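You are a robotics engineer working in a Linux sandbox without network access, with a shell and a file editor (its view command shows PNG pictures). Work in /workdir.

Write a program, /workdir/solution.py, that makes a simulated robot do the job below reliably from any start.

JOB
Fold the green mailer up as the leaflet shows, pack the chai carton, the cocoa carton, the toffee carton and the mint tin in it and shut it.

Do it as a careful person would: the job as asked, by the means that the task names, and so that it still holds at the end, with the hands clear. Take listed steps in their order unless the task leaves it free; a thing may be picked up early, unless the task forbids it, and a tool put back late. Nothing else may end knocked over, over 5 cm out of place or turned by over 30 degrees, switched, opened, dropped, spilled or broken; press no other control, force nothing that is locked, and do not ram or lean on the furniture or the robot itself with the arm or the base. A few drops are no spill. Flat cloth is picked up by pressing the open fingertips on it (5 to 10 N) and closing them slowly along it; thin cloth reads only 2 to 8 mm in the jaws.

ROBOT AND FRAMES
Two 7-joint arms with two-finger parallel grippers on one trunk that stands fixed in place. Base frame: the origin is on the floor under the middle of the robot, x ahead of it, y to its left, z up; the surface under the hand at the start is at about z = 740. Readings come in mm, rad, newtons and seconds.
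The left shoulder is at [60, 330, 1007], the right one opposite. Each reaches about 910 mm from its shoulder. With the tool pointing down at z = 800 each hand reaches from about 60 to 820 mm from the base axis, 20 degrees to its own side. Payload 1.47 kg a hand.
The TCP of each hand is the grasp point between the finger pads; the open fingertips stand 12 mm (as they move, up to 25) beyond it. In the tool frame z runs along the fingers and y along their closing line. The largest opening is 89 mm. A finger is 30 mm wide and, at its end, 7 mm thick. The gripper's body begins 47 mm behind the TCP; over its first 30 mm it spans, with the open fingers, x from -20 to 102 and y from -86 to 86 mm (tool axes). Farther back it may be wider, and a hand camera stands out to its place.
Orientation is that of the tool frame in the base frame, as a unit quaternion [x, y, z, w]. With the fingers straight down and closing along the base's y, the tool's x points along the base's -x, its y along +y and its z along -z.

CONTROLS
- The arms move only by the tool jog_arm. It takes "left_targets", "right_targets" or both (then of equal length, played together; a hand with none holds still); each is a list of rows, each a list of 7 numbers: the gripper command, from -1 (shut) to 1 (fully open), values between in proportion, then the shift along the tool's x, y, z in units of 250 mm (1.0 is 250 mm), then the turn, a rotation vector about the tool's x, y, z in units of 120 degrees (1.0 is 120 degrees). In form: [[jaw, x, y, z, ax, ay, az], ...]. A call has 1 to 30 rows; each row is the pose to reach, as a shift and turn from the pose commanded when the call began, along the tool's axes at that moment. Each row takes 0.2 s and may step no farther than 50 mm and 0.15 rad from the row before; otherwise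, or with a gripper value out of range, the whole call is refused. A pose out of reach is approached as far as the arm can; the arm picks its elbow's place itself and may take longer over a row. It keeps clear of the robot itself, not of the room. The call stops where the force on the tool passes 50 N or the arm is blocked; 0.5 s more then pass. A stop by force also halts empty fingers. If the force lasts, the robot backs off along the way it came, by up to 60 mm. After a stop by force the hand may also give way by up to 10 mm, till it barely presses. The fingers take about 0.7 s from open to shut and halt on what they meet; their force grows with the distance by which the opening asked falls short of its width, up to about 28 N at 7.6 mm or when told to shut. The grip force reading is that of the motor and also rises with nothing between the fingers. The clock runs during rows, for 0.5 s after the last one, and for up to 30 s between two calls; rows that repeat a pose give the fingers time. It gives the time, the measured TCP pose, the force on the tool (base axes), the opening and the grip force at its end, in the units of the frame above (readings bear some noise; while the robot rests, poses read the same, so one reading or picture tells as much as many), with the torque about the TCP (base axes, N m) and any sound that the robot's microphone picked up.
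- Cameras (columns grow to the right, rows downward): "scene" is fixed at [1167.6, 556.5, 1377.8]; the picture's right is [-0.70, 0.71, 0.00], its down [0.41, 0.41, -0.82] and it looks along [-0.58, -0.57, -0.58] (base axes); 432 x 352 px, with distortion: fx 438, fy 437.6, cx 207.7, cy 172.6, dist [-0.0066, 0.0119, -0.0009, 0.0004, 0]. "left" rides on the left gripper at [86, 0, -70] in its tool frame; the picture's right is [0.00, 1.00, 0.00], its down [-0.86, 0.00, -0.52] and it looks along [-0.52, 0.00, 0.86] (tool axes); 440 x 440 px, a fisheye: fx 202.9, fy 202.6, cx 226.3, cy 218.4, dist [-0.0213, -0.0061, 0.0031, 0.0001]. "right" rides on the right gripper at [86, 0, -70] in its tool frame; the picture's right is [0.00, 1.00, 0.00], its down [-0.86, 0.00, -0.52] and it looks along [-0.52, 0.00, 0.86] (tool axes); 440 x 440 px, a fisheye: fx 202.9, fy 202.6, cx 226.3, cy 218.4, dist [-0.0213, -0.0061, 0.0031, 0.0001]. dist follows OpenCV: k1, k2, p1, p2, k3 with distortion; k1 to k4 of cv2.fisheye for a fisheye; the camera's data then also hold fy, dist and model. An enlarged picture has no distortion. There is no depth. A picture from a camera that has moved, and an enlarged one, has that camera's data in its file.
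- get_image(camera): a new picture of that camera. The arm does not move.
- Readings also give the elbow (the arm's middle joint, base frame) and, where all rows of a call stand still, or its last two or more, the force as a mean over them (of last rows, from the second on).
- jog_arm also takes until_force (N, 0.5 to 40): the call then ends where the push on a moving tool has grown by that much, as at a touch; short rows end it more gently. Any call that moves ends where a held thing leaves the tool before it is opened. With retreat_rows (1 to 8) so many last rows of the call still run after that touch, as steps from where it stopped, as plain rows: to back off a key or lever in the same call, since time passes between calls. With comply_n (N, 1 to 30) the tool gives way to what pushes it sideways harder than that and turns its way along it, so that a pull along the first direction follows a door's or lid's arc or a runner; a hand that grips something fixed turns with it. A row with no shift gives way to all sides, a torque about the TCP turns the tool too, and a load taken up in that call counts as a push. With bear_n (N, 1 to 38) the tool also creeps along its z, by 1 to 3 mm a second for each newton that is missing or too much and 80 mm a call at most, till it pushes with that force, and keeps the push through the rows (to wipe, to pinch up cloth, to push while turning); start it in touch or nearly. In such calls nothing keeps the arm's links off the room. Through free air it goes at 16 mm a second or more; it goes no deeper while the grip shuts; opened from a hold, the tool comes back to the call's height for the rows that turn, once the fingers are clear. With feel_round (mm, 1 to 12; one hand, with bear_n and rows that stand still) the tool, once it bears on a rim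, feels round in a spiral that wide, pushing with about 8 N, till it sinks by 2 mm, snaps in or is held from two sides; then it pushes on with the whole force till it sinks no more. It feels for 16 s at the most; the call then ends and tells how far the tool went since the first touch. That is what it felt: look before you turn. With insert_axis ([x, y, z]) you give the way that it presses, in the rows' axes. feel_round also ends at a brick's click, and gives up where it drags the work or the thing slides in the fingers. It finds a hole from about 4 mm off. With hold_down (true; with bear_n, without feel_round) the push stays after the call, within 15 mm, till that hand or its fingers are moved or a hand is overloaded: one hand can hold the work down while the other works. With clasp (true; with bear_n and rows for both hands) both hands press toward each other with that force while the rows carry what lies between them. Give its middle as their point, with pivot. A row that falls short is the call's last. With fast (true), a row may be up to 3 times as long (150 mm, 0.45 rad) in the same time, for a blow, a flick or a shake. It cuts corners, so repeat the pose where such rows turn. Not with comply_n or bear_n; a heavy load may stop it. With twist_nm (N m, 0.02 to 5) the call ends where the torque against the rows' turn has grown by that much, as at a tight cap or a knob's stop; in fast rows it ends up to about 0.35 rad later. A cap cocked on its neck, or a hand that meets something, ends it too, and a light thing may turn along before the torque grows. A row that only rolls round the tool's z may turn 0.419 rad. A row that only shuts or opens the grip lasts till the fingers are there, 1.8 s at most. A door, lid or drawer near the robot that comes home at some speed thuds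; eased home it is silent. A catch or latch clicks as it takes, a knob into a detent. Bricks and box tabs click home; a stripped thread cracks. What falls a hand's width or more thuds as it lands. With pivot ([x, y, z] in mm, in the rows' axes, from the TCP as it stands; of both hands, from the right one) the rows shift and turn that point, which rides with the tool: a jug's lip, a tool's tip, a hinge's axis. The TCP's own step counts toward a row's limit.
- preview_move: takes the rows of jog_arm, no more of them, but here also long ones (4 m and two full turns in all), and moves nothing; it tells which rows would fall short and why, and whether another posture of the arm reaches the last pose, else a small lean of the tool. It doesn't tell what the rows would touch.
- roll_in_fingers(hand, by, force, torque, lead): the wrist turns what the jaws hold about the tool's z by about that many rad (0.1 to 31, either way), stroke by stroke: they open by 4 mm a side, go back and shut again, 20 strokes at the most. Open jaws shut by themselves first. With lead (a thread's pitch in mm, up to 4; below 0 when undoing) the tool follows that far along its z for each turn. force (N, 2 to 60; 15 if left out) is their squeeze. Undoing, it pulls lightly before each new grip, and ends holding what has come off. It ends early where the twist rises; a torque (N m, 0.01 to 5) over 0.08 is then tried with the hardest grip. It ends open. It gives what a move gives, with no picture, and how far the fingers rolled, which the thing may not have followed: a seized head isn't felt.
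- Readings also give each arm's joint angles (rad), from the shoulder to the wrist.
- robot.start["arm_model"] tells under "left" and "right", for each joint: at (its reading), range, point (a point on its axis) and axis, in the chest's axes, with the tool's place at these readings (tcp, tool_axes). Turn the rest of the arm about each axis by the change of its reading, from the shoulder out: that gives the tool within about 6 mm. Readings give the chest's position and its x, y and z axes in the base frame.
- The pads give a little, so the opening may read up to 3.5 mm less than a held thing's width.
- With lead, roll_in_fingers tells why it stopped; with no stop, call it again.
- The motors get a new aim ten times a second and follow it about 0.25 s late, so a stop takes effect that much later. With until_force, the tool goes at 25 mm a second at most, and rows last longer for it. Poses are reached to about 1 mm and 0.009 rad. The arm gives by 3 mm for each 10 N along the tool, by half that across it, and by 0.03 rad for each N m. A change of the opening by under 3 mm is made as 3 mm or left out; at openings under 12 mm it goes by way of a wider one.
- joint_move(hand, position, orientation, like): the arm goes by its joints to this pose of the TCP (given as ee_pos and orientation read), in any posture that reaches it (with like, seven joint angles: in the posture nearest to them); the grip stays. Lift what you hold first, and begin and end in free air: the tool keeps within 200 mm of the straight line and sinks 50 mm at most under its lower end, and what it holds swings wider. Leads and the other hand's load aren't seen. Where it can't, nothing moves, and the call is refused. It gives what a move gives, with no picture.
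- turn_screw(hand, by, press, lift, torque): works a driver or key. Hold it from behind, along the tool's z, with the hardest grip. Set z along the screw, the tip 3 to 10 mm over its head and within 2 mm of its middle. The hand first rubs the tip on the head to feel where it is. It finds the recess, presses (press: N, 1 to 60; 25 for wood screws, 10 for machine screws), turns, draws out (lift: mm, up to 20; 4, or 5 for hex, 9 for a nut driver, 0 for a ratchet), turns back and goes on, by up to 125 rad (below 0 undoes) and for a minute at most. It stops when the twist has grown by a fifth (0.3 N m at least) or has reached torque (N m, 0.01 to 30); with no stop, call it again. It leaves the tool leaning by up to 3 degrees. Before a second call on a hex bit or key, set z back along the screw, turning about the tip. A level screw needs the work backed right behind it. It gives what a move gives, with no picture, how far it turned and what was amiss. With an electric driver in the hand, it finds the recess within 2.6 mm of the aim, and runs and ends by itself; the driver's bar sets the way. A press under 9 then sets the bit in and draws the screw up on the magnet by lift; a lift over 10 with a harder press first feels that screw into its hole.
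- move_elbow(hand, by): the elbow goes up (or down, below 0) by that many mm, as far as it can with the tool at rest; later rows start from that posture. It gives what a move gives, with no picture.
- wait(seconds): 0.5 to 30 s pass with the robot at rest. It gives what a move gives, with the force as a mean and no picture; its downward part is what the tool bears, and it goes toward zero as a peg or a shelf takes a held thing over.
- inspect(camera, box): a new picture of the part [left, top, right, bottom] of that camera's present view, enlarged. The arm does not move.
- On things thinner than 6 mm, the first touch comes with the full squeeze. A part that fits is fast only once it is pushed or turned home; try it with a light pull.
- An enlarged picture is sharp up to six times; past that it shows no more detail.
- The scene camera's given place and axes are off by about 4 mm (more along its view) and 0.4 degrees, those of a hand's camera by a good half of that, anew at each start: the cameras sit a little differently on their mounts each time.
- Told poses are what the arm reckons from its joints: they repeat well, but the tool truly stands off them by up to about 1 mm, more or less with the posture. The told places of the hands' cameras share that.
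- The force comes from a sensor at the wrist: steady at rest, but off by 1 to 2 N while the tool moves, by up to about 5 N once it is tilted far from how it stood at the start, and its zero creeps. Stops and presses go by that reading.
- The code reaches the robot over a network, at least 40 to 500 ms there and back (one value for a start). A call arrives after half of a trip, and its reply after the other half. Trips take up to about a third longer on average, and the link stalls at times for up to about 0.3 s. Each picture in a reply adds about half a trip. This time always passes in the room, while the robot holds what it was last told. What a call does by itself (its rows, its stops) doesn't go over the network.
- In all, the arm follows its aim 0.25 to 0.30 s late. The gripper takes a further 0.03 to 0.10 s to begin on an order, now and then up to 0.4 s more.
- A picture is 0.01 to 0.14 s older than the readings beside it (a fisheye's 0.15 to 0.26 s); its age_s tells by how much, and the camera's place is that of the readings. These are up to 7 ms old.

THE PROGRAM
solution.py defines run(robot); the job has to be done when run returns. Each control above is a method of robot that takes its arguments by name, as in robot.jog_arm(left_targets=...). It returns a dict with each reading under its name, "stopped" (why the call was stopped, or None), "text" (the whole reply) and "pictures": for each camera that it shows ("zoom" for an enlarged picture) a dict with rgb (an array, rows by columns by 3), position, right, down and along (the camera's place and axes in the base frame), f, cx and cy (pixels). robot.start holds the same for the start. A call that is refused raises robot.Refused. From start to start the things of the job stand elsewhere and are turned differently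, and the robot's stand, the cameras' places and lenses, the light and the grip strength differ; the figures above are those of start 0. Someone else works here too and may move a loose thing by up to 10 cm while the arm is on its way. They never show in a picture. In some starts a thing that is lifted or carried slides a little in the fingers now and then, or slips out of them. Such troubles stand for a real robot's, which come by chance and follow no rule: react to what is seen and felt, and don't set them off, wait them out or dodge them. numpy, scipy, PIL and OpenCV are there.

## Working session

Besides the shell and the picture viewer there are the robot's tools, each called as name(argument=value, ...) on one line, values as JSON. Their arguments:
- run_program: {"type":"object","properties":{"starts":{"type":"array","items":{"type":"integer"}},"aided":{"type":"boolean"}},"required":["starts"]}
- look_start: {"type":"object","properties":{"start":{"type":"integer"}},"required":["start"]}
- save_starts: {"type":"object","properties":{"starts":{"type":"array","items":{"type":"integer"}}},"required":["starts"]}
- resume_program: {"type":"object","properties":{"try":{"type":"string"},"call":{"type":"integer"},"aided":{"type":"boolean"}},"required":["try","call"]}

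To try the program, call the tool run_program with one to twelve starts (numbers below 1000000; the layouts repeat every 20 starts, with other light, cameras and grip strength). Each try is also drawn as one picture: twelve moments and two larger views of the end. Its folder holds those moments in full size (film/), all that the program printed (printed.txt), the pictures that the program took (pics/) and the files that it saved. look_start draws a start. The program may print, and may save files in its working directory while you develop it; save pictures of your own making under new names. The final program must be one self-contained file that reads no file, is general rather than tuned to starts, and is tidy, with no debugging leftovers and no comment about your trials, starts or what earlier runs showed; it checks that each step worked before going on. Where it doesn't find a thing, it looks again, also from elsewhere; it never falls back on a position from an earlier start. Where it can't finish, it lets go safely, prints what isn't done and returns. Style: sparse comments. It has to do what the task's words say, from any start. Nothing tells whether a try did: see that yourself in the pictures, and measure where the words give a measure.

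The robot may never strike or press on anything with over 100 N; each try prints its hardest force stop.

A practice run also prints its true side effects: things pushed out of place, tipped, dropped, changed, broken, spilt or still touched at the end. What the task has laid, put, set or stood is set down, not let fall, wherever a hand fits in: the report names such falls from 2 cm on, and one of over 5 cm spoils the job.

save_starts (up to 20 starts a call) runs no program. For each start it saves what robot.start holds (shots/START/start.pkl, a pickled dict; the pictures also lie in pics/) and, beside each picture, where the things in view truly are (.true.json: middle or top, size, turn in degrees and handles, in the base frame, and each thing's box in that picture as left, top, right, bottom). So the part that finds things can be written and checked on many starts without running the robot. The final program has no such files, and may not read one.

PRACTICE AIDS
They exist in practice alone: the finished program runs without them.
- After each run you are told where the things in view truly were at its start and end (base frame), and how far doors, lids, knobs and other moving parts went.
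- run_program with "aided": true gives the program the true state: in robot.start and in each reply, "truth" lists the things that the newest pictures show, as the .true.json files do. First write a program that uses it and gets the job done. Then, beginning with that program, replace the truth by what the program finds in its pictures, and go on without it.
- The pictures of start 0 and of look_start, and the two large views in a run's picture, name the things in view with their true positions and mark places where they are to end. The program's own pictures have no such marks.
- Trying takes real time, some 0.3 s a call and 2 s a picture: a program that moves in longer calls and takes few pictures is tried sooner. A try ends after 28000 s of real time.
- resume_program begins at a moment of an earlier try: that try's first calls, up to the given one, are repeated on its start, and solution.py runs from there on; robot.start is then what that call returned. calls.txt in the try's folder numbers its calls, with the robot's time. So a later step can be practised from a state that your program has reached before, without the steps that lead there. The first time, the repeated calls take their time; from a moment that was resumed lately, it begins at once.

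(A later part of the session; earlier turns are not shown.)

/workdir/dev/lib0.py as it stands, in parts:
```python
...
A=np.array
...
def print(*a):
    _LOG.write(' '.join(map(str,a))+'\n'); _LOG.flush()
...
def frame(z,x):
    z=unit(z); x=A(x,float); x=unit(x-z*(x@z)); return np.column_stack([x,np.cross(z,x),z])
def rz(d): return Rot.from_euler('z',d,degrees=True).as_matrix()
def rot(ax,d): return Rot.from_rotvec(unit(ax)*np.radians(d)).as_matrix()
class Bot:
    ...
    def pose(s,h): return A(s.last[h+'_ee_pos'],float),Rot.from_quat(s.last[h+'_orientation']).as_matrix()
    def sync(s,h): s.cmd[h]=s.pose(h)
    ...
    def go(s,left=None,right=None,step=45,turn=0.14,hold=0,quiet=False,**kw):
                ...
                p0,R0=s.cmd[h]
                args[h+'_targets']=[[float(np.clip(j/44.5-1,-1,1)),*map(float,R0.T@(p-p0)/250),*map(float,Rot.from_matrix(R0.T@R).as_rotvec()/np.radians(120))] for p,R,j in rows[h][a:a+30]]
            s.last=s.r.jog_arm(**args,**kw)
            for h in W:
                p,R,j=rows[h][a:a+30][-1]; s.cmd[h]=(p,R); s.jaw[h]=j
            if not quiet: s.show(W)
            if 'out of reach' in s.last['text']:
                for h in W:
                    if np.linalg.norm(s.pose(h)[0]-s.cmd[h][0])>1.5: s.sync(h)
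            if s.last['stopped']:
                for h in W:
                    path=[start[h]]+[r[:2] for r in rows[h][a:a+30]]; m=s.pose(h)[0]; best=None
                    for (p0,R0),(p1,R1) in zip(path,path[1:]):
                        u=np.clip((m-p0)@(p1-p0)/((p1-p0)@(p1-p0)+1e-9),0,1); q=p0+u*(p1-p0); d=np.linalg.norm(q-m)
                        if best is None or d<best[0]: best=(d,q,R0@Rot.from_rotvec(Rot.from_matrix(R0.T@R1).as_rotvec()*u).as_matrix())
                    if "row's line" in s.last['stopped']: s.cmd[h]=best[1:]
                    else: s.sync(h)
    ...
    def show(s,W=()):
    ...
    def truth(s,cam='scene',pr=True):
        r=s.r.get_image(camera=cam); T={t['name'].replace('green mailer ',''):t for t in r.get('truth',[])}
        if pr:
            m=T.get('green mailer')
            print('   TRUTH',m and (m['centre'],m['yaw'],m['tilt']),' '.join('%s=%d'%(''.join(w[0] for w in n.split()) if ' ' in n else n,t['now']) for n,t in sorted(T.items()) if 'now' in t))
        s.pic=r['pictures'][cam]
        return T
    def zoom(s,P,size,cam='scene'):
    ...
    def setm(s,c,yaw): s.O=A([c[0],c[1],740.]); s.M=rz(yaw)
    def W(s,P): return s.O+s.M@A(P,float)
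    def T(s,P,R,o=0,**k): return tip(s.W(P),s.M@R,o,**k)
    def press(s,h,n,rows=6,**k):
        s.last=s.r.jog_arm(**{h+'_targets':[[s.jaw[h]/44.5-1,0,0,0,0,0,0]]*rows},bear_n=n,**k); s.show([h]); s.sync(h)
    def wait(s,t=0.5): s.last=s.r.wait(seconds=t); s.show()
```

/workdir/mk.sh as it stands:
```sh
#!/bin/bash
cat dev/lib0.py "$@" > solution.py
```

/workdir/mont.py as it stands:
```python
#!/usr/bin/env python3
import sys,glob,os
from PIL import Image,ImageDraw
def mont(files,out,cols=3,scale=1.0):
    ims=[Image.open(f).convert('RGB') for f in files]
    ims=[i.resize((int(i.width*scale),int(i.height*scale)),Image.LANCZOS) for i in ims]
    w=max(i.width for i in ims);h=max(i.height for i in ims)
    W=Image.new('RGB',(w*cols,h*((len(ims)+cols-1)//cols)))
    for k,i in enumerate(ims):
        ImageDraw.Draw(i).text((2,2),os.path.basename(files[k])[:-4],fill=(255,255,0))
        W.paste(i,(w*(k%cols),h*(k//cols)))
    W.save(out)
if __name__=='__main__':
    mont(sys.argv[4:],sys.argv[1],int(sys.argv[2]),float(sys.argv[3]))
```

```bash
cd /workdir; d=$(ls -d runs/* | tail -1); cat $d/log.txt | sed -E 's/tip [^ ]* //' | awk '/heel/{printf "%s",$0;next}{printf "\n%s",$0}'
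```

```text
t2.3 | L* e 0.2,0.7,-0.1 r0.4 F 0.2,0.4,0.0 o0.0 | R* tip 114.5,180.7,237.6 e -0.1,0.2,0.2 r0.1 F -0.0,0.4,0.1 o50.4 M 0,0,1 -169 t0   
t8.0 | L  e 0.2,0.6,-0.2 r0.1 F -0.2,-0.4,0.0 o0.0 | R  tip 0.1,60.4,120.0 e 0.1,0.4,-0.1 r0.2 F -0.1,0.3,-0.2 o50.4 M 0,0,1 -169 t0   
t10.2 | L F 0.0,-0.3,0.3 | R* e 0.3,0.0,0.6 r0.2 F -0.5,0.1,-0.3 o50.4 M 0,0,2 -169 t0   
t12.7 | L F 0.1,-0.2,0.0 | R* e -2.3,-1.3,-3.0 r0.1 F -0.1,-0.4,8.2 o50.4 M -4,-1,1 -169 t0   
   TRUTH ([602.0, 101.0, 741.0], -169.0, 0) bw=0 fw=0 lbe=0 low=0 lwt=0 lid=0 rbe=0 rfe=0 row=0 rwt=0
TEST flat 1.2
t16.8 | L* e -0.3,0.8,0.9 r0.2 F -0.1,-0.3,0.7 o0.0 | R F 1.2,0.3,9.3 M 0,0,1 -169 t0         heel [39.6, -110.3, 1.1]
t17.8 | L* e -0.0,0.2,0.2 r0.1 F -0.7,-0.2,1.0 o0.0 | R F 1.3,0.3,9.4 M 0,0,1 -169 t0         heel [40.0, -110.2, 0.4]
t18.7 | L* e 0.4,0.6,1.3 r0.3 F 0.1,-1.5,2.9 o0.0 | R F 1.2,0.2,9.2 M 0,0,1 -169 t0         heel [40.3, -109.3, 1.5]
t19.7 | L* e 0.3,0.6,-0.0 r0.1 F -0.6,-0.4,0.9 o0.0 | R F 1.3,0.2,9.2 M 0,0,1 -169 t0         heel [40.2, -109.2, 2.0]
t20.8 | L* e -0.0,0.5,0.5 r0.2 F -0.1,-0.1,0.0 o0.0 | R F 1.2,0.4,9.4 M 0,0,1 -169 t0         heel [40.0, -109.1, 5.5]
t22.2 | L* e -0.1,0.6,-0.0 r0.1 F 0.1,-0.0,0.0 o0.0 | R F 1.4,0.1,9.8 M 0,0,1 -169 t0         heel [39.9, -108.3, 10.0]
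t23.9 | L* e -0.2,0.9,0.6 r0.1 F -0.3,0.2,0.1 o0.0 | R F 1.4,0.1,9.4 M 0,0,1 -169 t0         heel [39.8, -106.1, 18.6]
t25.3 | L* e 0.2,1.0,-0.4 r0.0 F -0.2,0.4,0.1 o0.0 | R F 1.3,0.0,9.3 M 0,0,1 -169 t0   
TEST flat 2.2
t29.0 | L* e 0.0,0.7,0.5 r0.0 F -0.2,-0.4,0.3 o0.0 | R F 1.1,0.1,9.4 M 0,0,1 -169 t0         heel [40.0, -110.3, 0.7]
t29.9 | L* e 0.1,0.2,0.3 r0.0 F -0.4,-0.0,0.3 o0.0 | R F 0.9,0.1,9.3 M 0,0,1 -169 t0         heel [40.1, -110.2, 0.5]
t30.9 | L* e 0.4,0.6,1.4 r0.0 F 0.2,-1.4,2.4 o0.0 | R F 1.2,0.2,9.2 M 0,0,1 -169 t0         heel [40.4, -109.2, 1.6]
t31.9 | L* e 0.4,-0.0,1.6 r0.1 F 0.3,-0.8,2.6 o0.0 | R F 1.2,0.3,9.0 M 0,0,1 -169 t0         heel [40.4, -109.2, 1.8]
t32.8 | L* e -0.1,0.1,2.2 r0.0 F 0.3,-1.9,3.1 o0.0 | R F 1.2,-0.1,9.5 M 0,0,1 -169 t0         heel [39.9, -108.5, 2.4]
t33.8 | L* e -0.1,-0.4,2.2 r0.0 F 0.1,-1.9,3.2 o0.0 | R F 0.9,0.3,9.2 M 0,0,1 -169 t0         heel [39.9, -108.4, 2.4]
t34.7 | L* e -0.3,-0.6,2.2 r0.0 F 0.5,-2.3,4.2 o0.0 | R F 1.2,0.2,9.1 M 0,0,1 -169 t0         heel [39.7, -108.0, 2.4]
t35.7 | L* e 0.1,1.2,0.8 r0.1 F 0.0,-0.4,0.8 o0.0 | R F 1.2,0.1,9.4 M 0,0,1 -169 t0         heel [40.2, -106.1, 2.8]
t36.8 | L* e 0.4,0.9,-0.2 r0.0 F -0.3,-0.1,-0.1 o0.0 | R F 0.9,0.2,9.3 M 0,0,1 -169 t0         heel [40.4, -106.3, 4.8]
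t38.1 | L* e 0.0,0.8,0.6 r0.0 F 0.0,0.2,0.0 o0.0 | R F 1.4,0.2,9.3 M 0,0,1 -169 t0         heel [40.0, -105.7, 10.6]
t39.9 | L* e 0.4,0.6,-0.0 r0.0 F -0.2,-0.2,-0.1 o0.0 | R F 1.3,0.4,9.3 M 0,0,1 -169 t0         heel [40.4, -103.9, 18.0]
t41.3 | L* e 1.1,0.7,0.1 r0.1 F -0.4,-0.1,0.3 o0.0 | R F 0.9,-0.3,9.2 M 0,0,1 -169 t0   
TEST narrow 1.5
t47.7 | L* e 3.5,-4.6,11.0 r22.7 F -0.5,-0.0,0.2 o0.0 | R F 1.2,0.4,9.4 M 0,0,1 -169 t0   ['left hand out of reach, approached as far as the arm can: row 1 (row 1: joint 7 at its end (1 is at the shoulder); short by 2.0 mm and 0.052 rad)']      heel [37.1, -117.1, 11.1]
t48.7 | L* e 3.5,-5.3,11.0 r22.7 F -0.7,0.0,0.3 o0.0 | R F 0.9,0.0,9.3 M 0,0,1 -169 t0   ['left hand out of reach, approached as far as the arm can: row 1 (row 1: joint 7 at its end (1 is at the shoulder); short by 2.0 mm and 0.052 rad)']      heel [37.1, -117.2, 11.1]
t49.8 | L* e 3.5,-5.9,11.0 r22.7 F -0.5,-0.2,0.1 o0.0 | R F 1.0,0.1,9.3 M 0,0,1 -169 t0   ['left hand out of reach, approached as far as the arm can: row 1 (row 1: joint 7 at its end (1 is at the shoulder); short by 2.0 mm and 0.052 rad)']      heel [37.1, -117.2, 11.1]
t50.7 | L* e 3.5,-6.5,11.0 r22.7 F -0.6,-0.1,0.2 o0.0 | R F 0.8,0.1,9.3 M 0,0,1 -169 t0   ['left hand out of reach, approached as far as the arm can: row 1 (row 1: joint 7 at its end (1 is at the shoulder); short by 2.0 mm and 0.052 rad)']      heel [37.1, -117.2, 11.1]
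t51.7 | L* e 3.5,-7.1,11.0 r22.7 F -0.6,-0.1,0.2 o0.0 | R F 1.1,0.3,9.4 M 0,0,1 -169 t0   ['left hand out of reach, approached as far as the arm can: row 1 (row 1: joint 7 at its end (1 is at the shoulder); short by 2.0 mm and 0.052 rad)']      heel [37.1, -117.2, 11.1]
t52.6 | L* e 3.5,-7.7,11.0 r22.7 F -0.5,-0.0,-0.1 o0.0 | R F 0.9,-0.1,9.4 M 0,0,1 -169 t0   ['left hand out of reach, approached as far as the arm can: row 1 (row 1: joint 7 at its end (1 is at the shoulder); short by 2.0 mm and 0.052 rad)']      heel [37.1, -117.2, 11.1]
t53.8 | L* e 3.5,-8.3,11.0 r22.7 F -0.4,-0.1,0.2 o0.0 | R F 0.8,-0.1,9.3 M 0,0,1 -169 t0   ['left hand out of reach, approached as far as the arm can: row 2 (row 2: joint 7 at its end (1 is at the shoulder); short by 4.0 mm and 0.105 rad)']      heel [37.1, -117.2, 11.1]
t54.9 | L* e 3.5,-8.9,11.0 r22.7 F -0.5,-0.0,0.0 o0.0 | R F 0.9,0.2,9.2 M 0,0,1 -169 t0   ['left hand out of reach, approached as far as the arm can: row 2 (row 2: joint 7 at its end (1 is at the shoulder); short by 4.0 mm and 0.105 rad)']      heel [37.1, -117.2, 11.1]
t56.1 | L* e 3.5,-9.5,11.0 r22.7 F -0.5,-0.0,0.1 o0.0 | R F 0.7,0.1,9.4 M 0,0,1 -169 t0   ['left hand out of reach, approached as far as the arm can: row 2 (row 2: joint 7 at its end (1 is at the shoulder); short by 4.0 mm and 0.105 rad)']      heel [37.1, -117.2, 11.1]
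t57.2 | L* e 3.5,-10.1,11.0 r22.7 F -0.5,-0.2,0.2 o0.0 | R F 1.0,0.1,9.4 M 0,0,1 -169 t0   ['left hand out of reach, approached as far as the arm can: row 2 (row 2: joint 7 at its end (1 is at the shoulder); short by 4.0 mm and 0.105 rad)']      heel [37.1, -117.2, 11.1]
t58.4 | L* e 3.5,-10.1,9.2 r22.7 F -0.5,-0.0,0.1 o0.0 | R F 0.9,-0.1,9.2 M 0,0,1 -169 t0   ['left hand out of reach, approached as far as the arm can: row 2 (row 2: joint 7 at its end (1 is at the shoulder); short by 4.0 mm and 0.105 rad)']      heel [37.1, -117.2, 11.1]
t59.3 | L* e 3.5,-10.3,6.2 r22.7 F -0.6,-0.1,0.2 o0.0 | R F 0.8,0.1,9.3 M 0,0,1 -169 t0   ['left hand out of reach, approached as far as the arm can: row 1 (row 1: joint 7 at its end (1 is at the shoulder); short by 2.0 mm and 0.052 rad)']      heel [37.1, -117.2, 11.1]
t60.3 | L* e 3.5,-11.0,1.2 r22.7 F -0.6,0.0,0.0 o0.0 | R F 0.8,-0.1,9.2 M 0,0,1 -169 t0   ['left hand out of reach, approached as far as the arm can: row 1 (row 1: joint 7 at its end (1 is at the shoulder); short by 2.0 mm and 0.07 rad)']      heel [37.1, -117.2, 11.1]
t61.4 | L* e 3.5,-13.0,-6.8 r22.7 F -0.6,0.0,0.1 o0.0 | R F 0.7,0.1,9.2 M 0,0,1 -169 t0   ['left hand out of reach, approached as far as the arm can: row 2 (row 2: joint 7 at its end (1 is at the shoulder); short by 4.0 mm and 0.105 rad)']      heel [37.1, -117.2, 11.1]
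t62.7 | L* e 3.5,14.3,-8.8 r22.7 F -0.6,0.0,0.1 o0.0 | R F 0.7,-0.0,9.5 M 0,0,1 -169 t0   ['left hand out of reach, approached as far as the arm can: row 1 (row 1: joint 7 at its end (1 is at the shoulder); short by 6.0 mm and 0.14 rad)']
```

```bash
cd /workdir && python3 - <<'E'
s=open('dev/lib0.py').read()
s=s.replace("if np.linalg.norm(s.pose(h)[0]-s.cmd[h][0])>1.5: s.sync(h)","if h+' hand out of reach' in s.last['text']: s.sync(h)\n                s.bad=getattr(s,'bad',0)+1\n                if quiet: s.show(W)\n                if s.bad>2: raise RuntimeError('reach')")
s+='''    def jm(s,h,t,like=None):
        p,R=t[:2]
        s.last=s.r.joint_move(hand=h,position=list(map(float,p)),orientation=list(map(float,Rot.from_matrix(R).as_quat())),**({'like':like} if like else {}))
        s.cmd[h]=(A(p,float),R); s.show([h])
def down(heading): return rz(heading)@frame([0,0,-1],[1,0,0])
def arc(a0,a1,d=8): return np.linspace(a0,a1,int(np.ceil(abs(a1-a0)/d))+1)[1:]
'''
open('dev/lib0.py','w').write(s)
E
cat > dev/e3.py <<'E'
def run(robot):
    b=Bot(robot); T=b.T
    b.setm([500,158],-178)
    RR=rot([1,0,0],-15)@down(90)
    RL=rot([1,0,0],50)@down(180)
    b.go(left=[([500,330,950],down(h),0) for h in (120,60,0)],right=[([480,-50,1020],down(h),50) for h in (120,60,0,-60,-88)])
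    b.go(left=[T([40,-135,60],RL),T([40,-135,-5],RL)],right=[T([0,45,100],RR,50,x=15),T([0,45,4],RR,50,x=15)])
    b.press('right',10,hold_down=True,insert_axis=list(b.cmd['right'][1].T@[0,0,-1]))
    t=b.truth('left'); m=t['green mailer']; b.setm(m['centre'],m['yaw'])
    sg=np.sign(RL[2,1])
    def P(a,r=50):
        a=np.radians(a); return T([40,-51.6-r*np.cos(a)-1.5*np.sin(a),1.5+r*np.sin(a)-1.5*np.cos(a)],RL,y=6*sg)
    cur=-15
    b.go(left=[P(-15,80),P(-15)])
    for a in (10,30,60,90,90,110,130,150):
        print('FOLD',a)
        b.go(left=[P(x) for x in arc(cur,a)],hold=5)
        cur=max(-15,a-75)
        b.go(left=[P(x) for x in arc(a,cur)],hold=5)
    b.wait(10); b.wait(20)
    b.zoom(b.W([0,-50,30]),300)
    a=150
    b.go(left=[P(x) for x in arc(cur,a)],hold=5)
    b.wait(10)
    b.go(left=[P(x) for x in arc(a,cur)],hold=5)
    b.wait(10)
E
./mk.sh dev/e3.py
```

```text
(no output)
```

run_program(starts=[13], aided=true)

```text
start 13: the program crashed; ended at 2 s after 2 calls; force stops 0; side effects: none; picture: runs/008_start13/film.png
truly, at the start (base frame, mm): green mailer middle [500.0, 158.0, 741.0], turned -178.0 degrees; chai carton middle [818.0, 135.0, 751.0], turned -131.0 degrees; green mailer inside top [500.0, 154.0, 743.0], turned -178.0 degrees; cocoa carton middle [672.0, -167.0, 750.0], turned -156.0 degrees; toffee carton middle [842.0, -145.0, 750.0], turned -173.0 degrees; mint tin middle [718.0, 16.0, 749.0], turned 24.0 degrees; green mailer left front ear middle [604.0, 242.0, 741.0], turned to -0.0 degrees (shut 90.0, open 0.0); green mailer front wall middle [497.0, 238.0, 741.0], turned to -0.0 degrees (shut 90.0, open 0.0); green mailer left outer wall middle [617.0, 163.0, 741.0], turned to -0.0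 degrees (shut 90.0, open 0.0); green mailer left wall top middle [650.0, 165.0, 741.0], turned to -0.0 degrees (shut 90.0, open 0.0); green mailer right front ear middle [389.0, 233.0, 741.0], turned to -0.0 degrees (shut 90.0, open 0.0); leaflet middle [597.0, -337.0, 873.0], turned 177.0 degrees; green mailer left inner wall middle [681.0, 166.0, 741.0], turned to -0.0 degrees (shut 90.0, open 0.0); green mailer tuck flap middle [510.0, -76.0, 741.0], turned to -0.0 degrees (shut 90.0, open 0.0); green mailer right outer wall middle [383.0, 153.0, 741.0], turned to -0.0 degrees (shut 90.0, open 0.0); green mailer right lid wing middle [409.0, -5.0, 741.0], turned to 0.0 degrees (shut 90.0, open 0.0)
truly, at the end (base frame, mm): green mailer middle [500.0, 158.0, 741.0], turned -178.0 degrees; chai carton middle [818.0, 135.0, 751.0], turned -131.0 degrees; green mailer inside top [500.0, 154.0, 743.0], turned -178.0 degrees; cocoa carton middle [672.0, -167.0, 750.0], turned -156.0 degrees; toffee carton middle [842.0, -145.0, 750.0], turned -173.0 degrees; mint tin middle [718.0, 16.0, 749.0], turned 24.0 degrees; green mailer front wall middle [497.0, 238.0, 741.0], turned to -0.0 degrees (shut 90.0, open 0.0); green mailer left front ear middle [604.0, 242.0, 741.0], turned to -0.0 degrees (shut 90.0, open 0.0); green mailer right front ear middle [389.0, 233.0, 741.0], turned to -0.0 degrees (shut 90.0, open 0.0); green mailer tuck flap middle [510.0, -76.0, 741.0], turned to -0.0 degrees (shut 90.0, open 0.0); green mailer lid middle [507.0, -1.0, 741.0], turned to -0.0 degrees (shut 90.0, open 0.0); green mailer right lid wing middle [409.0, -5.0, 741.0], turned to 0.0 degrees (shut 90.0, open 0.0); green mailer left outer wall middle [617.0, 163.0, 741.0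], turned to -0.0 degrees (shut 90.0, open 0.0); green mailer right outer wall middle [383.0, 153.0, 741.0], turned to -0.0 degrees (shut 90.0, open 0.0); green mailer left wall top middle [650.0, 165.0, 741.0], turned to -0.0 degrees (shut 90.0, open 0.0); green mailer back wall middle [503.0, 78.0, 741.0], turned to -0.0 degrees (shut 90.0, open 0.0)
truly, parts that move: green mailer left front ear turns from 90 (shut) to 0 (open) degrees: -0 at the start, -0 to -0 on the way, -0 at the end; green mailer front wall turns from 90 (shut) to 0 (open) degrees: -0 at the start, -0 to -0 on the way, -0 at the end; green mailer left outer wall turns from 90 (shut) to 0 (open) degrees: -0 at the start, -0 to -0 on the way, -0 at the end; green mailer left wall top turns from 90 (shut) to 0 (open) degrees: -0 at the start, -0 to -0 on the way, -0 at the end; green mailer right front ear turns from 90 (shut) to 0 (open) degrees: -0 at the start, -0 to -0 on the way, -0 at the end; green mailer left inner wall turns from 90 (shut) to 0 (open) degrees: -0 at the start, -0 to -0 on the way, -0 at the end; green mailer tuck flap turns from 90 (shut) to 0 (open) degrees: -0 at the start, -0 to -0 on the way, -0 at the end; green mailer right outer wall turns from 90 (shut) to 0 (open) degrees: -0 at the start, -0 to -0 on the way, -0 at the end
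Traceback (most recent call last):
  File "solution.py", line 116, in run
    b.go(left=[([500,330,950],down(h),0) for h in (120,60,0)],right=[([480,-50,1020],down(h),50) for h in (120,60,0,-60,-88)])
    ~~~~^^^^^^^^^^^^^^^^^^^^^^^^^^^^^^^^^^^^^^^^^^^^^^^^^^^^^^^^^^^^^^^^^^^^^^^^^^^^^^^^^^^^^^^^^^^^^^^^^^^^^^^^^^^^^^^^^^^^^^
  File "solution.py", line 48, in go
    s.last=s.r.jog_arm(**args,**kw)
           ~~~~~~~~~~~^^^^^^^^^^^^^
Refused: row 1 steps farther than a row can; nothing moved
```

```bash
cd /workdir; d=$(ls -d runs/* | tail -1); cat $d/log.txt | cut -c1-220
```

```text
t2.4 | L* tip -13.3,-167.3,194.2 e -7.3,4.6,8.5 r129.3 F -0.1,0.0,-0.2 o0.0 | R* tip 27.3,207.4,257.0 e -0.1,0.1,-0.3 r164.9 F -0.2,-0.3,0.1 o50.0 M 0,0,1 -178 t0   ['left hand out of reach, approached as far as the arm 
```

```bash
cd /workdir && sed -i 's/down(h),0) for h in (120,60,0)/down(h),0) for h in (-120,-60,0)/' dev/e3.py && python3 - <<'E'
s=open('dev/lib0.py').read()
s=s.replace("if s.bad>2: raise RuntimeError('reach')","if s.bad>2: raise RuntimeError('reach')\n                break")
open('dev/lib0.py','w').write(s)
E
./mk.sh dev/e3.py
```

```text
(no output)
```

run_program(starts=[13], aided=true)

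```text
start 13: the program ran to its end; ended at 129 s after 29 calls; force stops 1, the hardest at 50 N; side effects: mailer is still touched; mailer front is still touched; picture: runs/009_start13/film.png
truly, at the start (base frame, mm): green mailer middle [500.0, 158.0, 741.0], turned -178.0 degrees; chai carton middle [818.0, 135.0, 751.0], turned -131.0 degrees; green mailer inside top [500.0, 154.0, 743.0], turned -178.0 degrees; cocoa carton middle [672.0, -167.0, 750.0], turned -156.0 degrees; toffee carton middle [842.0, -145.0, 750.0], turned -173.0 degrees; mint tin middle [718.0, 16.0, 749.0], turned 24.0 degrees; green mailer left front ear middle [604.0, 242.0, 741.0], turned to -0.0 degrees (shut 90.0, open 0.0); green mailer front wall middle [497.0, 238.0, 741.0], turned to -0.0 degrees (shut 90.0, open 0.0); green mailer left outer wall middle [617.0, 163.0, 741.0], turned to -0.0 degrees (shut 90.0, open 0.0); green mailer left wall top middle [650.0, 165.0, 741.0], turned to -0.0 degrees (shut 90.0, open 0.0); green mailer right front ear middle [389.0, 233.0, 741.0], turned to -0.0 degrees (shut 90.0, open 0.0); leaflet middle [597.0, -337.0, 873.0], turned 177.0 degrees; green mailer left inner wall middle [681.0, 166.0, 741.0], turned to -0.0 degrees (shut 90.0, open 0.0); green mailer tuck flap middle [510.0, -76.0, 741.0], turned to -0.0 degrees (shut 90.0, open 0.0); green mailer right outer wall middle [383.0, 153.0, 741.0], turned to -0.0 degrees (shut 90.0, open 0.0); green mailer right lid wing middle [409.0, -5.0, 741.0], turned to 0.0 degrees (shut 90.0, open 0.0)
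truly, at the end (base frame, mm): green mailer middle [504.0, 71.0, 742.0], turned -177.0 degrees; chai carton middle [818.0, 135.0, 751.0], turned -131.0 degrees; green mailer inside top [504.0, 67.0, 743.0], turned -177.0 degrees; cocoa carton middle [672.0, -167.0, 750.0], turned -156.0 degrees; toffee carton middle [842.0, -145.0, 750.0], turned -173.0 degrees; mint tin middle [718.0, 16.0, 749.0], turned 24.0 degrees; green mailer front wall middle [500.0, 149.0, 752.0], turned to 22.4 degrees (shut 90.0, open 0.0); green mailer left front ear middle [608.0, 153.0, 752.0], turned to -0.0 degrees (shut 90.0, open 0.0); green mailer right front ear middle [393.0, 142.0, 752.0], turned to -0.0 degrees (shut 90.0, open 0.0); green mailer left outer wall middle [621.0, 77.0, 742.0], turned to 0.1 degrees (shut 90.0, open 0.0); green mailer right outer wall middle [387.0, 65.0, 742.0], turned to 0.2 degrees (shut 90.0, open 0.0); green mailer back wall middle [508.0, -10.0, 743.0], turned to 0.9 degrees (shut 90.0, open 0.0); green mailer left wall top middle [654.0, 78.0, 742.0], turned to -0.1 degrees (shut 90.0, open 0.0); green mailer right wall top middle [354.0, 63.0, 742.0], turned to -0.0 degrees (shut 90.0, open 0.0); green mailer left back ear middle [615.0, -3.0, 743.0], turned to 0.0 degrees (shut 90.0, open 0.0); green mailer right back ear middle [401.0, -14.0, 743.0], turned to 0.1 degrees (shut 90.0, open 0.0)
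truly, parts that move: green mailer left front ear turns from 90 (shut) to 0 (open) degrees: -0 at the start, -0 to -0 on the way, -0 at the end; green mailer front wall turns from 90 (shut) to 0 (open) degrees: -0 at the start, -0 to 104.8 on the way, 22.4 at the end; green mailer left outer wall turns from 90 (shut) to 0 (open) degrees: -0 at the start, -0 to 1.5 on the way, 0.1 at the end; green mailer left wall top turns from 90 (shut) to 0 (open) degrees: -0 at the start, -0.1 to -0 on the way, -0.1 at the end; green mailer right front ear turns from 90 (shut) to 0 (open) degrees: -0 at the start, -0 to -0 on the way, -0 at the end; green mailer left inner wall turns from 90 (shut) to 0 (open) degrees: -0 at the start, -0 to -0 on the way, -0 at the end; green mailer tuck flap turns from 90 (shut) to 0 (open) degrees: -0 at the start, -0 to -0 on the way, -0 at the end; green mailer right outer wall turns from 90 (shut) to 0 (open) degrees: -0 at the start, -0 to 1.6 on the way, 0.2 at the end
```

```bash
cd /workdir; d=$(ls -d runs/* | tail -1); cat $d/log.txt | cut -c1-220
```

```text
t6.6 | L* tip -6.2,-171.6,185.5 e -0.3,0.3,-0.2 r0.1 F 0.2,-0.1,-0.1 o0.0 | R* tip 27.6,207.5,257.5 e 0.4,0.4,0.2 r0.2 F -0.2,-0.3,0.3 o50.0 M 0,0,1 -178 t0   
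t8.5 | L* tip -6.3,-171.6,185.5 e -0.4,0.3,-0.2 r0.1 F 0.2,-0.2,-0.2 o0.0 | R* tip 27.5,207.4,257.4 e 0.3,0.2,0.1 r0.2 F -0.0,-0.1,0.5 o50.0 M 0,0,1 -178 t0   
t11.2 | L* tip 39.5,-134.6,-5.6 e -0.4,0.4,-0.5 r0.2 F -0.2,0.0,0.1 o0.0 | R* tip -0.2,31.0,7.7 e -0.2,0.5,-0.2 r0.1 F 0.5,0.3,0.4 o50.0 M 0,0,1 -178 t0   
t13.6 | L F -0.0,-0.2,0.2 | R* tip -1.9,30.2,6.5 e -1.8,-0.3,-1.3 r0.3 F 1.3,1.1,9.3 o49.1 M -0,-1,1 -178 t0   
   TRUTH ([500.0, 159.0, 741.0], -178.0, 0) bw=0 fw=0 lbe=0 low=0 lwt=0 lid=0 rbe=0 rfe=0 row=0 rwt=0
t14.8 | L* tip 39.4,-104.1,-17.0 e -0.5,-0.7,0.6 r0.4 F 0.0,-1.9,-0.3 o0.0 | R F 1.7,1.0,10.2 M 0,0,2 -178 t1 bw=1 fw=1  
FOLD 10
t17.2 | L* tip 39.8,-105.1,3.6 e -0.1,-0.1,-0.4 r0.3 F 0.6,-0.9,-0.8 o0.0 | R F 2.1,1.5,10.5 M 0,1,8 -178 t7 bw=7 fw=4 low=1 row=1  
t19.6 | L* tip 39.6,-103.2,-17.9 e -0.3,0.2,-0.3 r0.3 F 0.1,-0.4,-0.2 o0.0 | R F 1.6,1.1,9.4 M 0,1,2 -178 t1 fw=2 low=1 row=1  
FOLD 30
t22.5 | L* tip 40.0,-100.4,20.7 e 0.2,-0.8,0.2 r0.4 F -0.3,-3.3,-1.1 o0.0 | R F 2.2,2.2,10.0 M 0,2,12 -178 t12 bw=12 fw=6 low=1 row=1  
t25.3 | L* tip 39.3,-103.4,-17.6 e -0.6,0.0,-0.0 r0.3 F 0.3,-0.7,-0.6 o0.0 | R F 1.7,1.3,10.5 M 0,1,2 -178 t1 fw=2 low=1 row=1  
FOLD 60
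t29.0 | L* tip 39.3,-83.8,38.9 e -0.5,-2.0,-0.5 r0.5 F -0.3,-4.8,-1.5 o0.0 | R F 2.6,3.5,10.1 M 0,3,15 -178 t16 bw=15 fw=23 low=1 row=1  
t32.7 | L* tip 40.4,-102.8,-17.6 e 0.5,0.6,-0.0 r0.3 F 0.3,-0.4,0.3 o0.0 | R F 1.3,0.9,10.0 M 0,1,1 -178 t0 bw=2 fw=8 low=1 row=1  
FOLD 90
t37.1 | L* tip 38.4,-59.5,48.0 e -1.3,-2.5,1.2 r0.6 F -1.0,-5.7,0.5 o0.0 | R F 2.4,3.0,10.2 M -1,3,14 -178 t14 bw=14 fw=61 low=2 row=2  
t40.7 | L* tip 39.7,-104.1,8.2 e -0.2,0.1,-0.1 r0.3 F 0.1,-0.0,-0.1 o0.0 | R F 1.5,1.8,9.3 M -1,1,1 -178 t0 bw=2 fw=29 low=1 row=1  
FOLD 90
t44.4 | L* tip 39.3,-57.9,47.1 e -0.6,-0.9,0.3 r0.3 F 1.2,-3.6,1.2 o0.0 | R F 2.0,2.0,9.8 M -1,1,6 -178 t5 bw=5 fw=80 low=1 row=1  
t48.0 | L* tip 40.3,-103.2,8.5 e 0.4,1.0,0.2 r0.3 F 0.3,-0.2,0.3 o0.0 | R F 1.4,1.7,9.1 M -1,1,1 -178 t0 bw=2 fw=40 low=1 row=1  
FOLD 110
t52.0 | L* tip 39.0,-40.4,45.4 e -0.8,-0.6,1.1 r0.5 F -0.8,-3.7,1.2 o0.0 | R F 1.6,1.9,9.5 M -1,1,5 -178 t3 bw=4 fw=105 low=1 row=1  
t54.2 | L* tip 39.4,-79.6,41.1 e -0.5,17.7,16.7 r0.4 F 0.4,-0.8,0.1 o0.0 | R F -0.5,-0.2,2.1 M -1,2,3 -177 t1 bw=2 fw=59 low=1 stopped in row 8 (left hand): the force on the tool passed its limit at 50 N (the readings ar
FOLD 130
t58.2 | L* tip 40.1,-25.1,35.1 e -0.0,-0.6,-1.0 r0.2 F 1.0,-1.2,-0.1 o0.0 | R F 0.1,0.4,2.4 M -3,38,2 -176 t0 bw=1 fw=80  ['stops so far: 1, the hardest at 50 N']
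t61.8 | L* tip 40.4,-85.2,36.5 e 0.3,0.2,-0.4 r0.2 F 0.6,-0.2,0.0 o0.0 | R F 0.2,0.3,2.1 M -3,38,1 -176 t0 bw=1 fw=55  ['stops so far: 1, the hardest at 50 N']
FOLD 150
t65.9 | L* tip 38.8,-16.4,23.3 e -1.1,-3.5,0.2 r0.4 F 0.9,-7.2,3.3 o0.0 | R F 0.5,4.4,3.3 M -3,87,3 -176 t1 bw=1 fw=28  ['stops so far: 1, the hardest at 50 N']
t69.5 | L* tip 40.7,-69.3,44.4 e 0.7,0.6,-0.3 r0.1 F 0.4,-0.0,0.1 o0.0 | R F 0.1,0.6,3.1 M -2,84,3 -176 t2 bw=1 fw=29  ['stops so far: 1, the hardest at 50 N']
t80.1 | L  tip 40.7,-69.3,44.4 e 0.7,0.6,-0.3 r0.1 F 0.3,-0.1,0.2 o0.0 | R  tip -2.7,31.7,7.4 e -0.8,0.5,1.1 r0.0 F 0.2,0.3,2.9 o48.3 M -2,84,3 -176 t2 bw=1 fw=29  ['stops so far: 1, the hardest at 50 N']
t100.6 | L  tip 40.7,-69.3,44.4 e 0.7,0.6,-0.3 r0.1 F -0.0,-0.1,0.3 o0.0 | R  tip -2.7,31.6,7.5 e -0.8,0.4,1.1 r0.1 F 0.1,0.4,3.2 o48.3 M -2,84,3 -176 t2 bw=1 fw=29  ['stops so far: 1, the hardest at 50 N']
t104.4 | L* tip 39.4,-14.8,23.0 e -0.5,-1.9,-0.1 r0.3 F 0.8,-3.7,2.3 o0.0 | R F 0.4,1.9,3.0 M -1,89,2 -177 t1 bw=1 fw=22  ['stops so far: 1, the hardest at 50 N']
t114.9 | L  tip 39.5,-14.6,23.0 e -0.4,-1.7,-0.1 r0.3 F 0.6,-3.6,2.0 o0.0 | R  tip -2.6,32.4,6.9 e -0.8,1.2,0.6 r0.1 F 0.4,2.1,3.0 o48.3 M -1,89,2 -177 t1 bw=1 fw=22  ['stops so far: 1, the hardest at 50 N']
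t118.6 | L* tip 40.3,-70.0,44.1 e 0.3,-0.1,-0.6 r0.1 F 0.2,-0.0,0.1 o0.0 | R F 0.4,0.5,3.1 M -1,88,2 -177 t1 bw=1 fw=22  ['stops so far: 1, the hardest at 50 N']
t129.1 | L  tip 40.3,-70.0,44.1 e 0.3,-0.1,-0.6 r0.1 F 0.3,-0.0,-0.1 o0.0 | R  tip -2.5,31.8,7.1 e -0.6,0.6,0.7 r0.1 F 0.5,0.4,2.9 o48.3 M -1,88,2 -177 t0 bw=1 fw=22  ['stops so far: 1, the hardest at 50 N']
```

```bash
cd /workdir && d=$(ls -d runs/* | tail -1); grep 'passed its' $d/log.txt | cut -c130-; ls $d/film; python3 mont.py pics/m.png 3 0.9 $d/film/0[2-6]* $d/pics/*zoom.png
```

```text
opped in row 8 (left hand): the force on the tool passed its limit at 50 N (the readings are from after the stop); the commanded pose is now the measured one ['stops so far: 1, the hardest at 50 N']
00_0s.png
01_7s.png
02_20s.png
03_25s.png
04_33s.png
05_48s.png
06_54s.png
07_69s.png
08_80s.png
09_101s.png
10_129s.png
11_129s.png
```

View /workdir/pics/m.png

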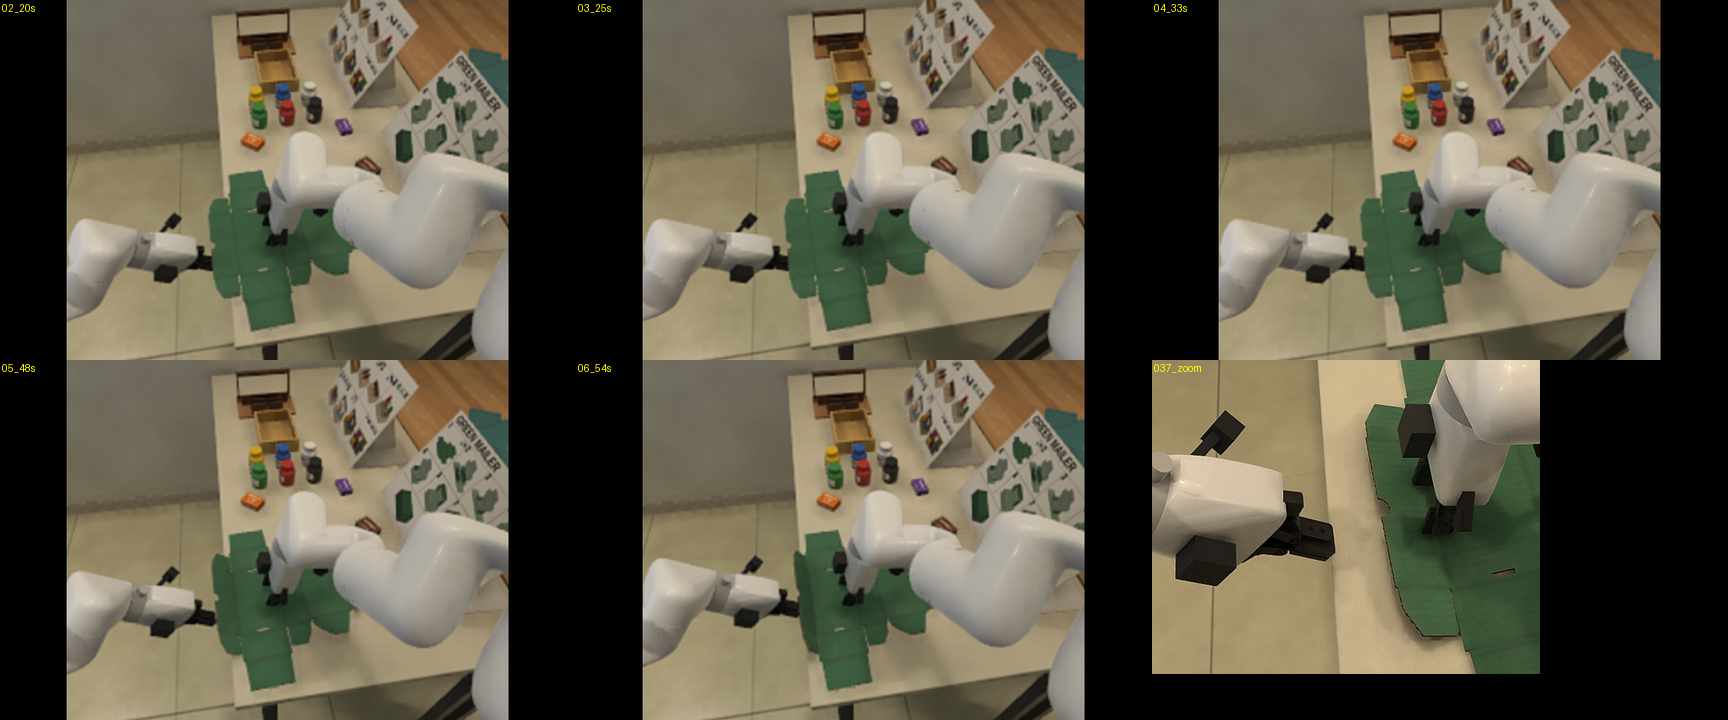

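```bash
cd /workdir && sed -n 1,16p runs/009_start13/calls.txt | tr '\n' ';'; cat > dev/e3.py <<'E'
def run(robot):
    b=Bot(robot); T=b.T
    b.setm([501,158],-178)
    RL=rot([1,0,0],40)@down(180)
    def P(a,r=48):
        a=np.radians(a); n=A([0,np.sin(a),np.cos(a)]); e=A([0,-np.cos(a),np.sin(a)])
        return T(A([30,-51.6,1.5])+r*e-1.5*n,RL,y=6*np.sign(RL[:,1]@n))
    def go(*a,**k):
        r=b.go(*a,**k)
        if r['stopped']:
            b.press('right',14,hold_down=True,insert_axis=list(b.cmd['right'][1].T@[0,0,-1]))
            k['left']=k['left'][-1:]; b.go(*a,**k)
    b.press('right',14,hold_down=True,insert_axis=list(b.cmd['right'][1].T@[0,0,-1]))
    cur=15
    for a,w in ((110,0),(110,10),(130,0),(150,0),(165,0),(177,0),(177,10)):
        print('FOLD',a)
        go(left=[P(x) for x in arc(cur,a,12)]); b.wait(.5)
        if w: b.wait(w)
        cur=a*.4
        go(left=[P(x) for x in arc(a,cur,12)])
        if w: b.wait(5)
    b.zoom(b.W([0,-50,30]),200,'left')
    for a in (100,115,130,145,160,145,130,115,100,80):
        go(left=[P(x) for x in arc(cur,a,12)],hold=3); cur=a
E
./mk.sh dev/e3.py
```

```text
1 6.6 s jog_arm;2 8.5 s jog_arm;3 11.2 s jog_arm;4 13.6 s jog_arm;5 13.7 s get_image;6 14.8 s jog_arm;7 17.2 s jog_arm;8 19.6 s jog_arm;9 22.5 s jog_arm;10 25.3 s jog_arm;11 29.0 s jog_arm;12 32.7 s jog_arm;13 37.1 s jog_arm;14 40.7 s jog_arm;15 44.4 s jog_arm;16 48.0 s jog_arm;
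```

resume_program(try="009_start13", call=16, aided=true)

```text
start 13: the program ran to its end; ended at 141 s after 39 calls; force stops 1, the hardest at 50 N; side effects: mailer is still touched; picture: runs/010_start13/film.png
truly, at the start (base frame, mm): green mailer middle [500.0, 158.0, 741.0], turned -178.0 degrees; chai carton middle [818.0, 135.0, 751.0], turned -131.0 degrees; green mailer inside top [500.0, 154.0, 743.0], turned -178.0 degrees; cocoa carton middle [672.0, -167.0, 750.0], turned -156.0 degrees; toffee carton middle [842.0, -145.0, 750.0], turned -173.0 degrees; mint tin middle [718.0, 16.0, 749.0], turned 24.0 degrees; green mailer left front ear middle [604.0, 242.0, 741.0], turned to -0.0 degrees (shut 90.0, open 0.0); green mailer front wall middle [497.0, 238.0, 741.0], turned to -0.0 degrees (shut 90.0, open 0.0); green mailer left outer wall middle [617.0, 163.0, 741.0], turned to -0.0 degrees (shut 90.0, open 0.0); green mailer left wall top middle [650.0, 165.0, 741.0], turned to -0.0 degrees (shut 90.0, open 0.0); green mailer right front ear middle [389.0, 233.0, 741.0], turned to -0.0 degrees (shut 90.0, open 0.0); leaflet middle [597.0, -337.0, 873.0], turned 177.0 degrees; green mailer left inner wall middle [681.0, 166.0, 741.0], turned to -0.0 degrees (shut 90.0, open 0.0); green mailer tuck flap middle [510.0, -76.0, 741.0], turned to -0.0 degrees (shut 90.0, open 0.0); green mailer right outer wall middle [383.0, 153.0, 741.0], turned to -0.0 degrees (shut 90.0, open 0.0); green mailer right lid wing middle [409.0, -5.0, 741.0], turned to 0.0 degrees (shut 90.0, open 0.0)
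truly, at the end (base frame, mm): green mailer middle [504.0, 150.0, 741.0], turned -177.0 degrees; chai carton middle [818.0, 135.0, 751.0], turned -131.0 degrees; green mailer inside top [504.0, 146.0, 743.0], turned -177.0 degrees; cocoa carton middle [672.0, -167.0, 750.0], turned -156.0 degrees; toffee carton middle [842.0, -145.0, 750.0], turned -173.0 degrees; mint tin middle [718.0, 16.0, 749.0], turned 24.0 degrees; green mailer back wall middle [508.0, 69.0, 742.0], turned to 1.5 degrees (shut 90.0, open 0.0); green mailer front wall middle [502.0, 198.0, 770.0], turned to 96.7 degrees (shut 90.0, open 0.0); green mailer right front ear middle [400.0, 209.0, 771.0], turned to -45.2 degrees (shut 90.0, open 0.0); green mailer left back ear middle [615.0, 76.0, 742.0], turned to 0.3 degrees (shut 90.0, open 0.0); green mailer right back ear middle [401.0, 65.0, 742.0], turned to 0.2 degrees (shut 90.0, open 0.0); green mailer left outer wall middle [622.0, 156.0, 742.0], turned to 0.1 degrees (shut 90.0, open 0.0); green mailer right outer wall middle [387.0, 144.0, 742.0], turned to 0.3 degrees (shut 90.0, open 0.0); green mailer lid middle [512.0, -9.0, 744.0], turned to -0.3 degrees (shut 90.0, open 0.0); green mailer left front ear middle [602.0, 219.0, 771.0], turned to -45.2 degrees (shut 90.0, open 0.0); green mailer left wall top middle [654.0, 157.0, 742.0], turned to -0.0 degrees (shut 90.0, open 0.0)
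truly, parts that move: green mailer left front ear turns from 90 (shut) to 0 (open) degrees: -0 at the start, -78.9 to -0 on the way, -45.2 at the end; green mailer front wall turns from 90 (shut) to 0 (open) degrees: -0 at the start, -0 to 161.5 on the way, 96.7 at the end; green mailer left outer wall turns from 90 (shut) to 0 (open) degrees: -0 at the start, -0 to 1.5 on the way, 0.1 at the end; green mailer left wall top turns from 90 (shut) to 0 (open) degrees: -0 at the start, -0 to -0 on the way, -0 at the end; green mailer right front ear turns from 90 (shut) to 0 (open) degrees: -0 at the start, -78.9 to -0 on the way, -45.2 at the end; green mailer left inner wall turns from 90 (shut) to 0 (open) degrees: -0 at the start, -0 to -0 on the way, -0 at the end; green mailer tuck flap turns from 90 (shut) to 0 (open) degrees: -0 at the start, -0 to -0 on the way, -0 at the end; green mailer right outer wall turns from 90 (shut) to 0 (open) degrees: -0 at the start, -0 to 1.6 on the way, 0.3 at the end
```

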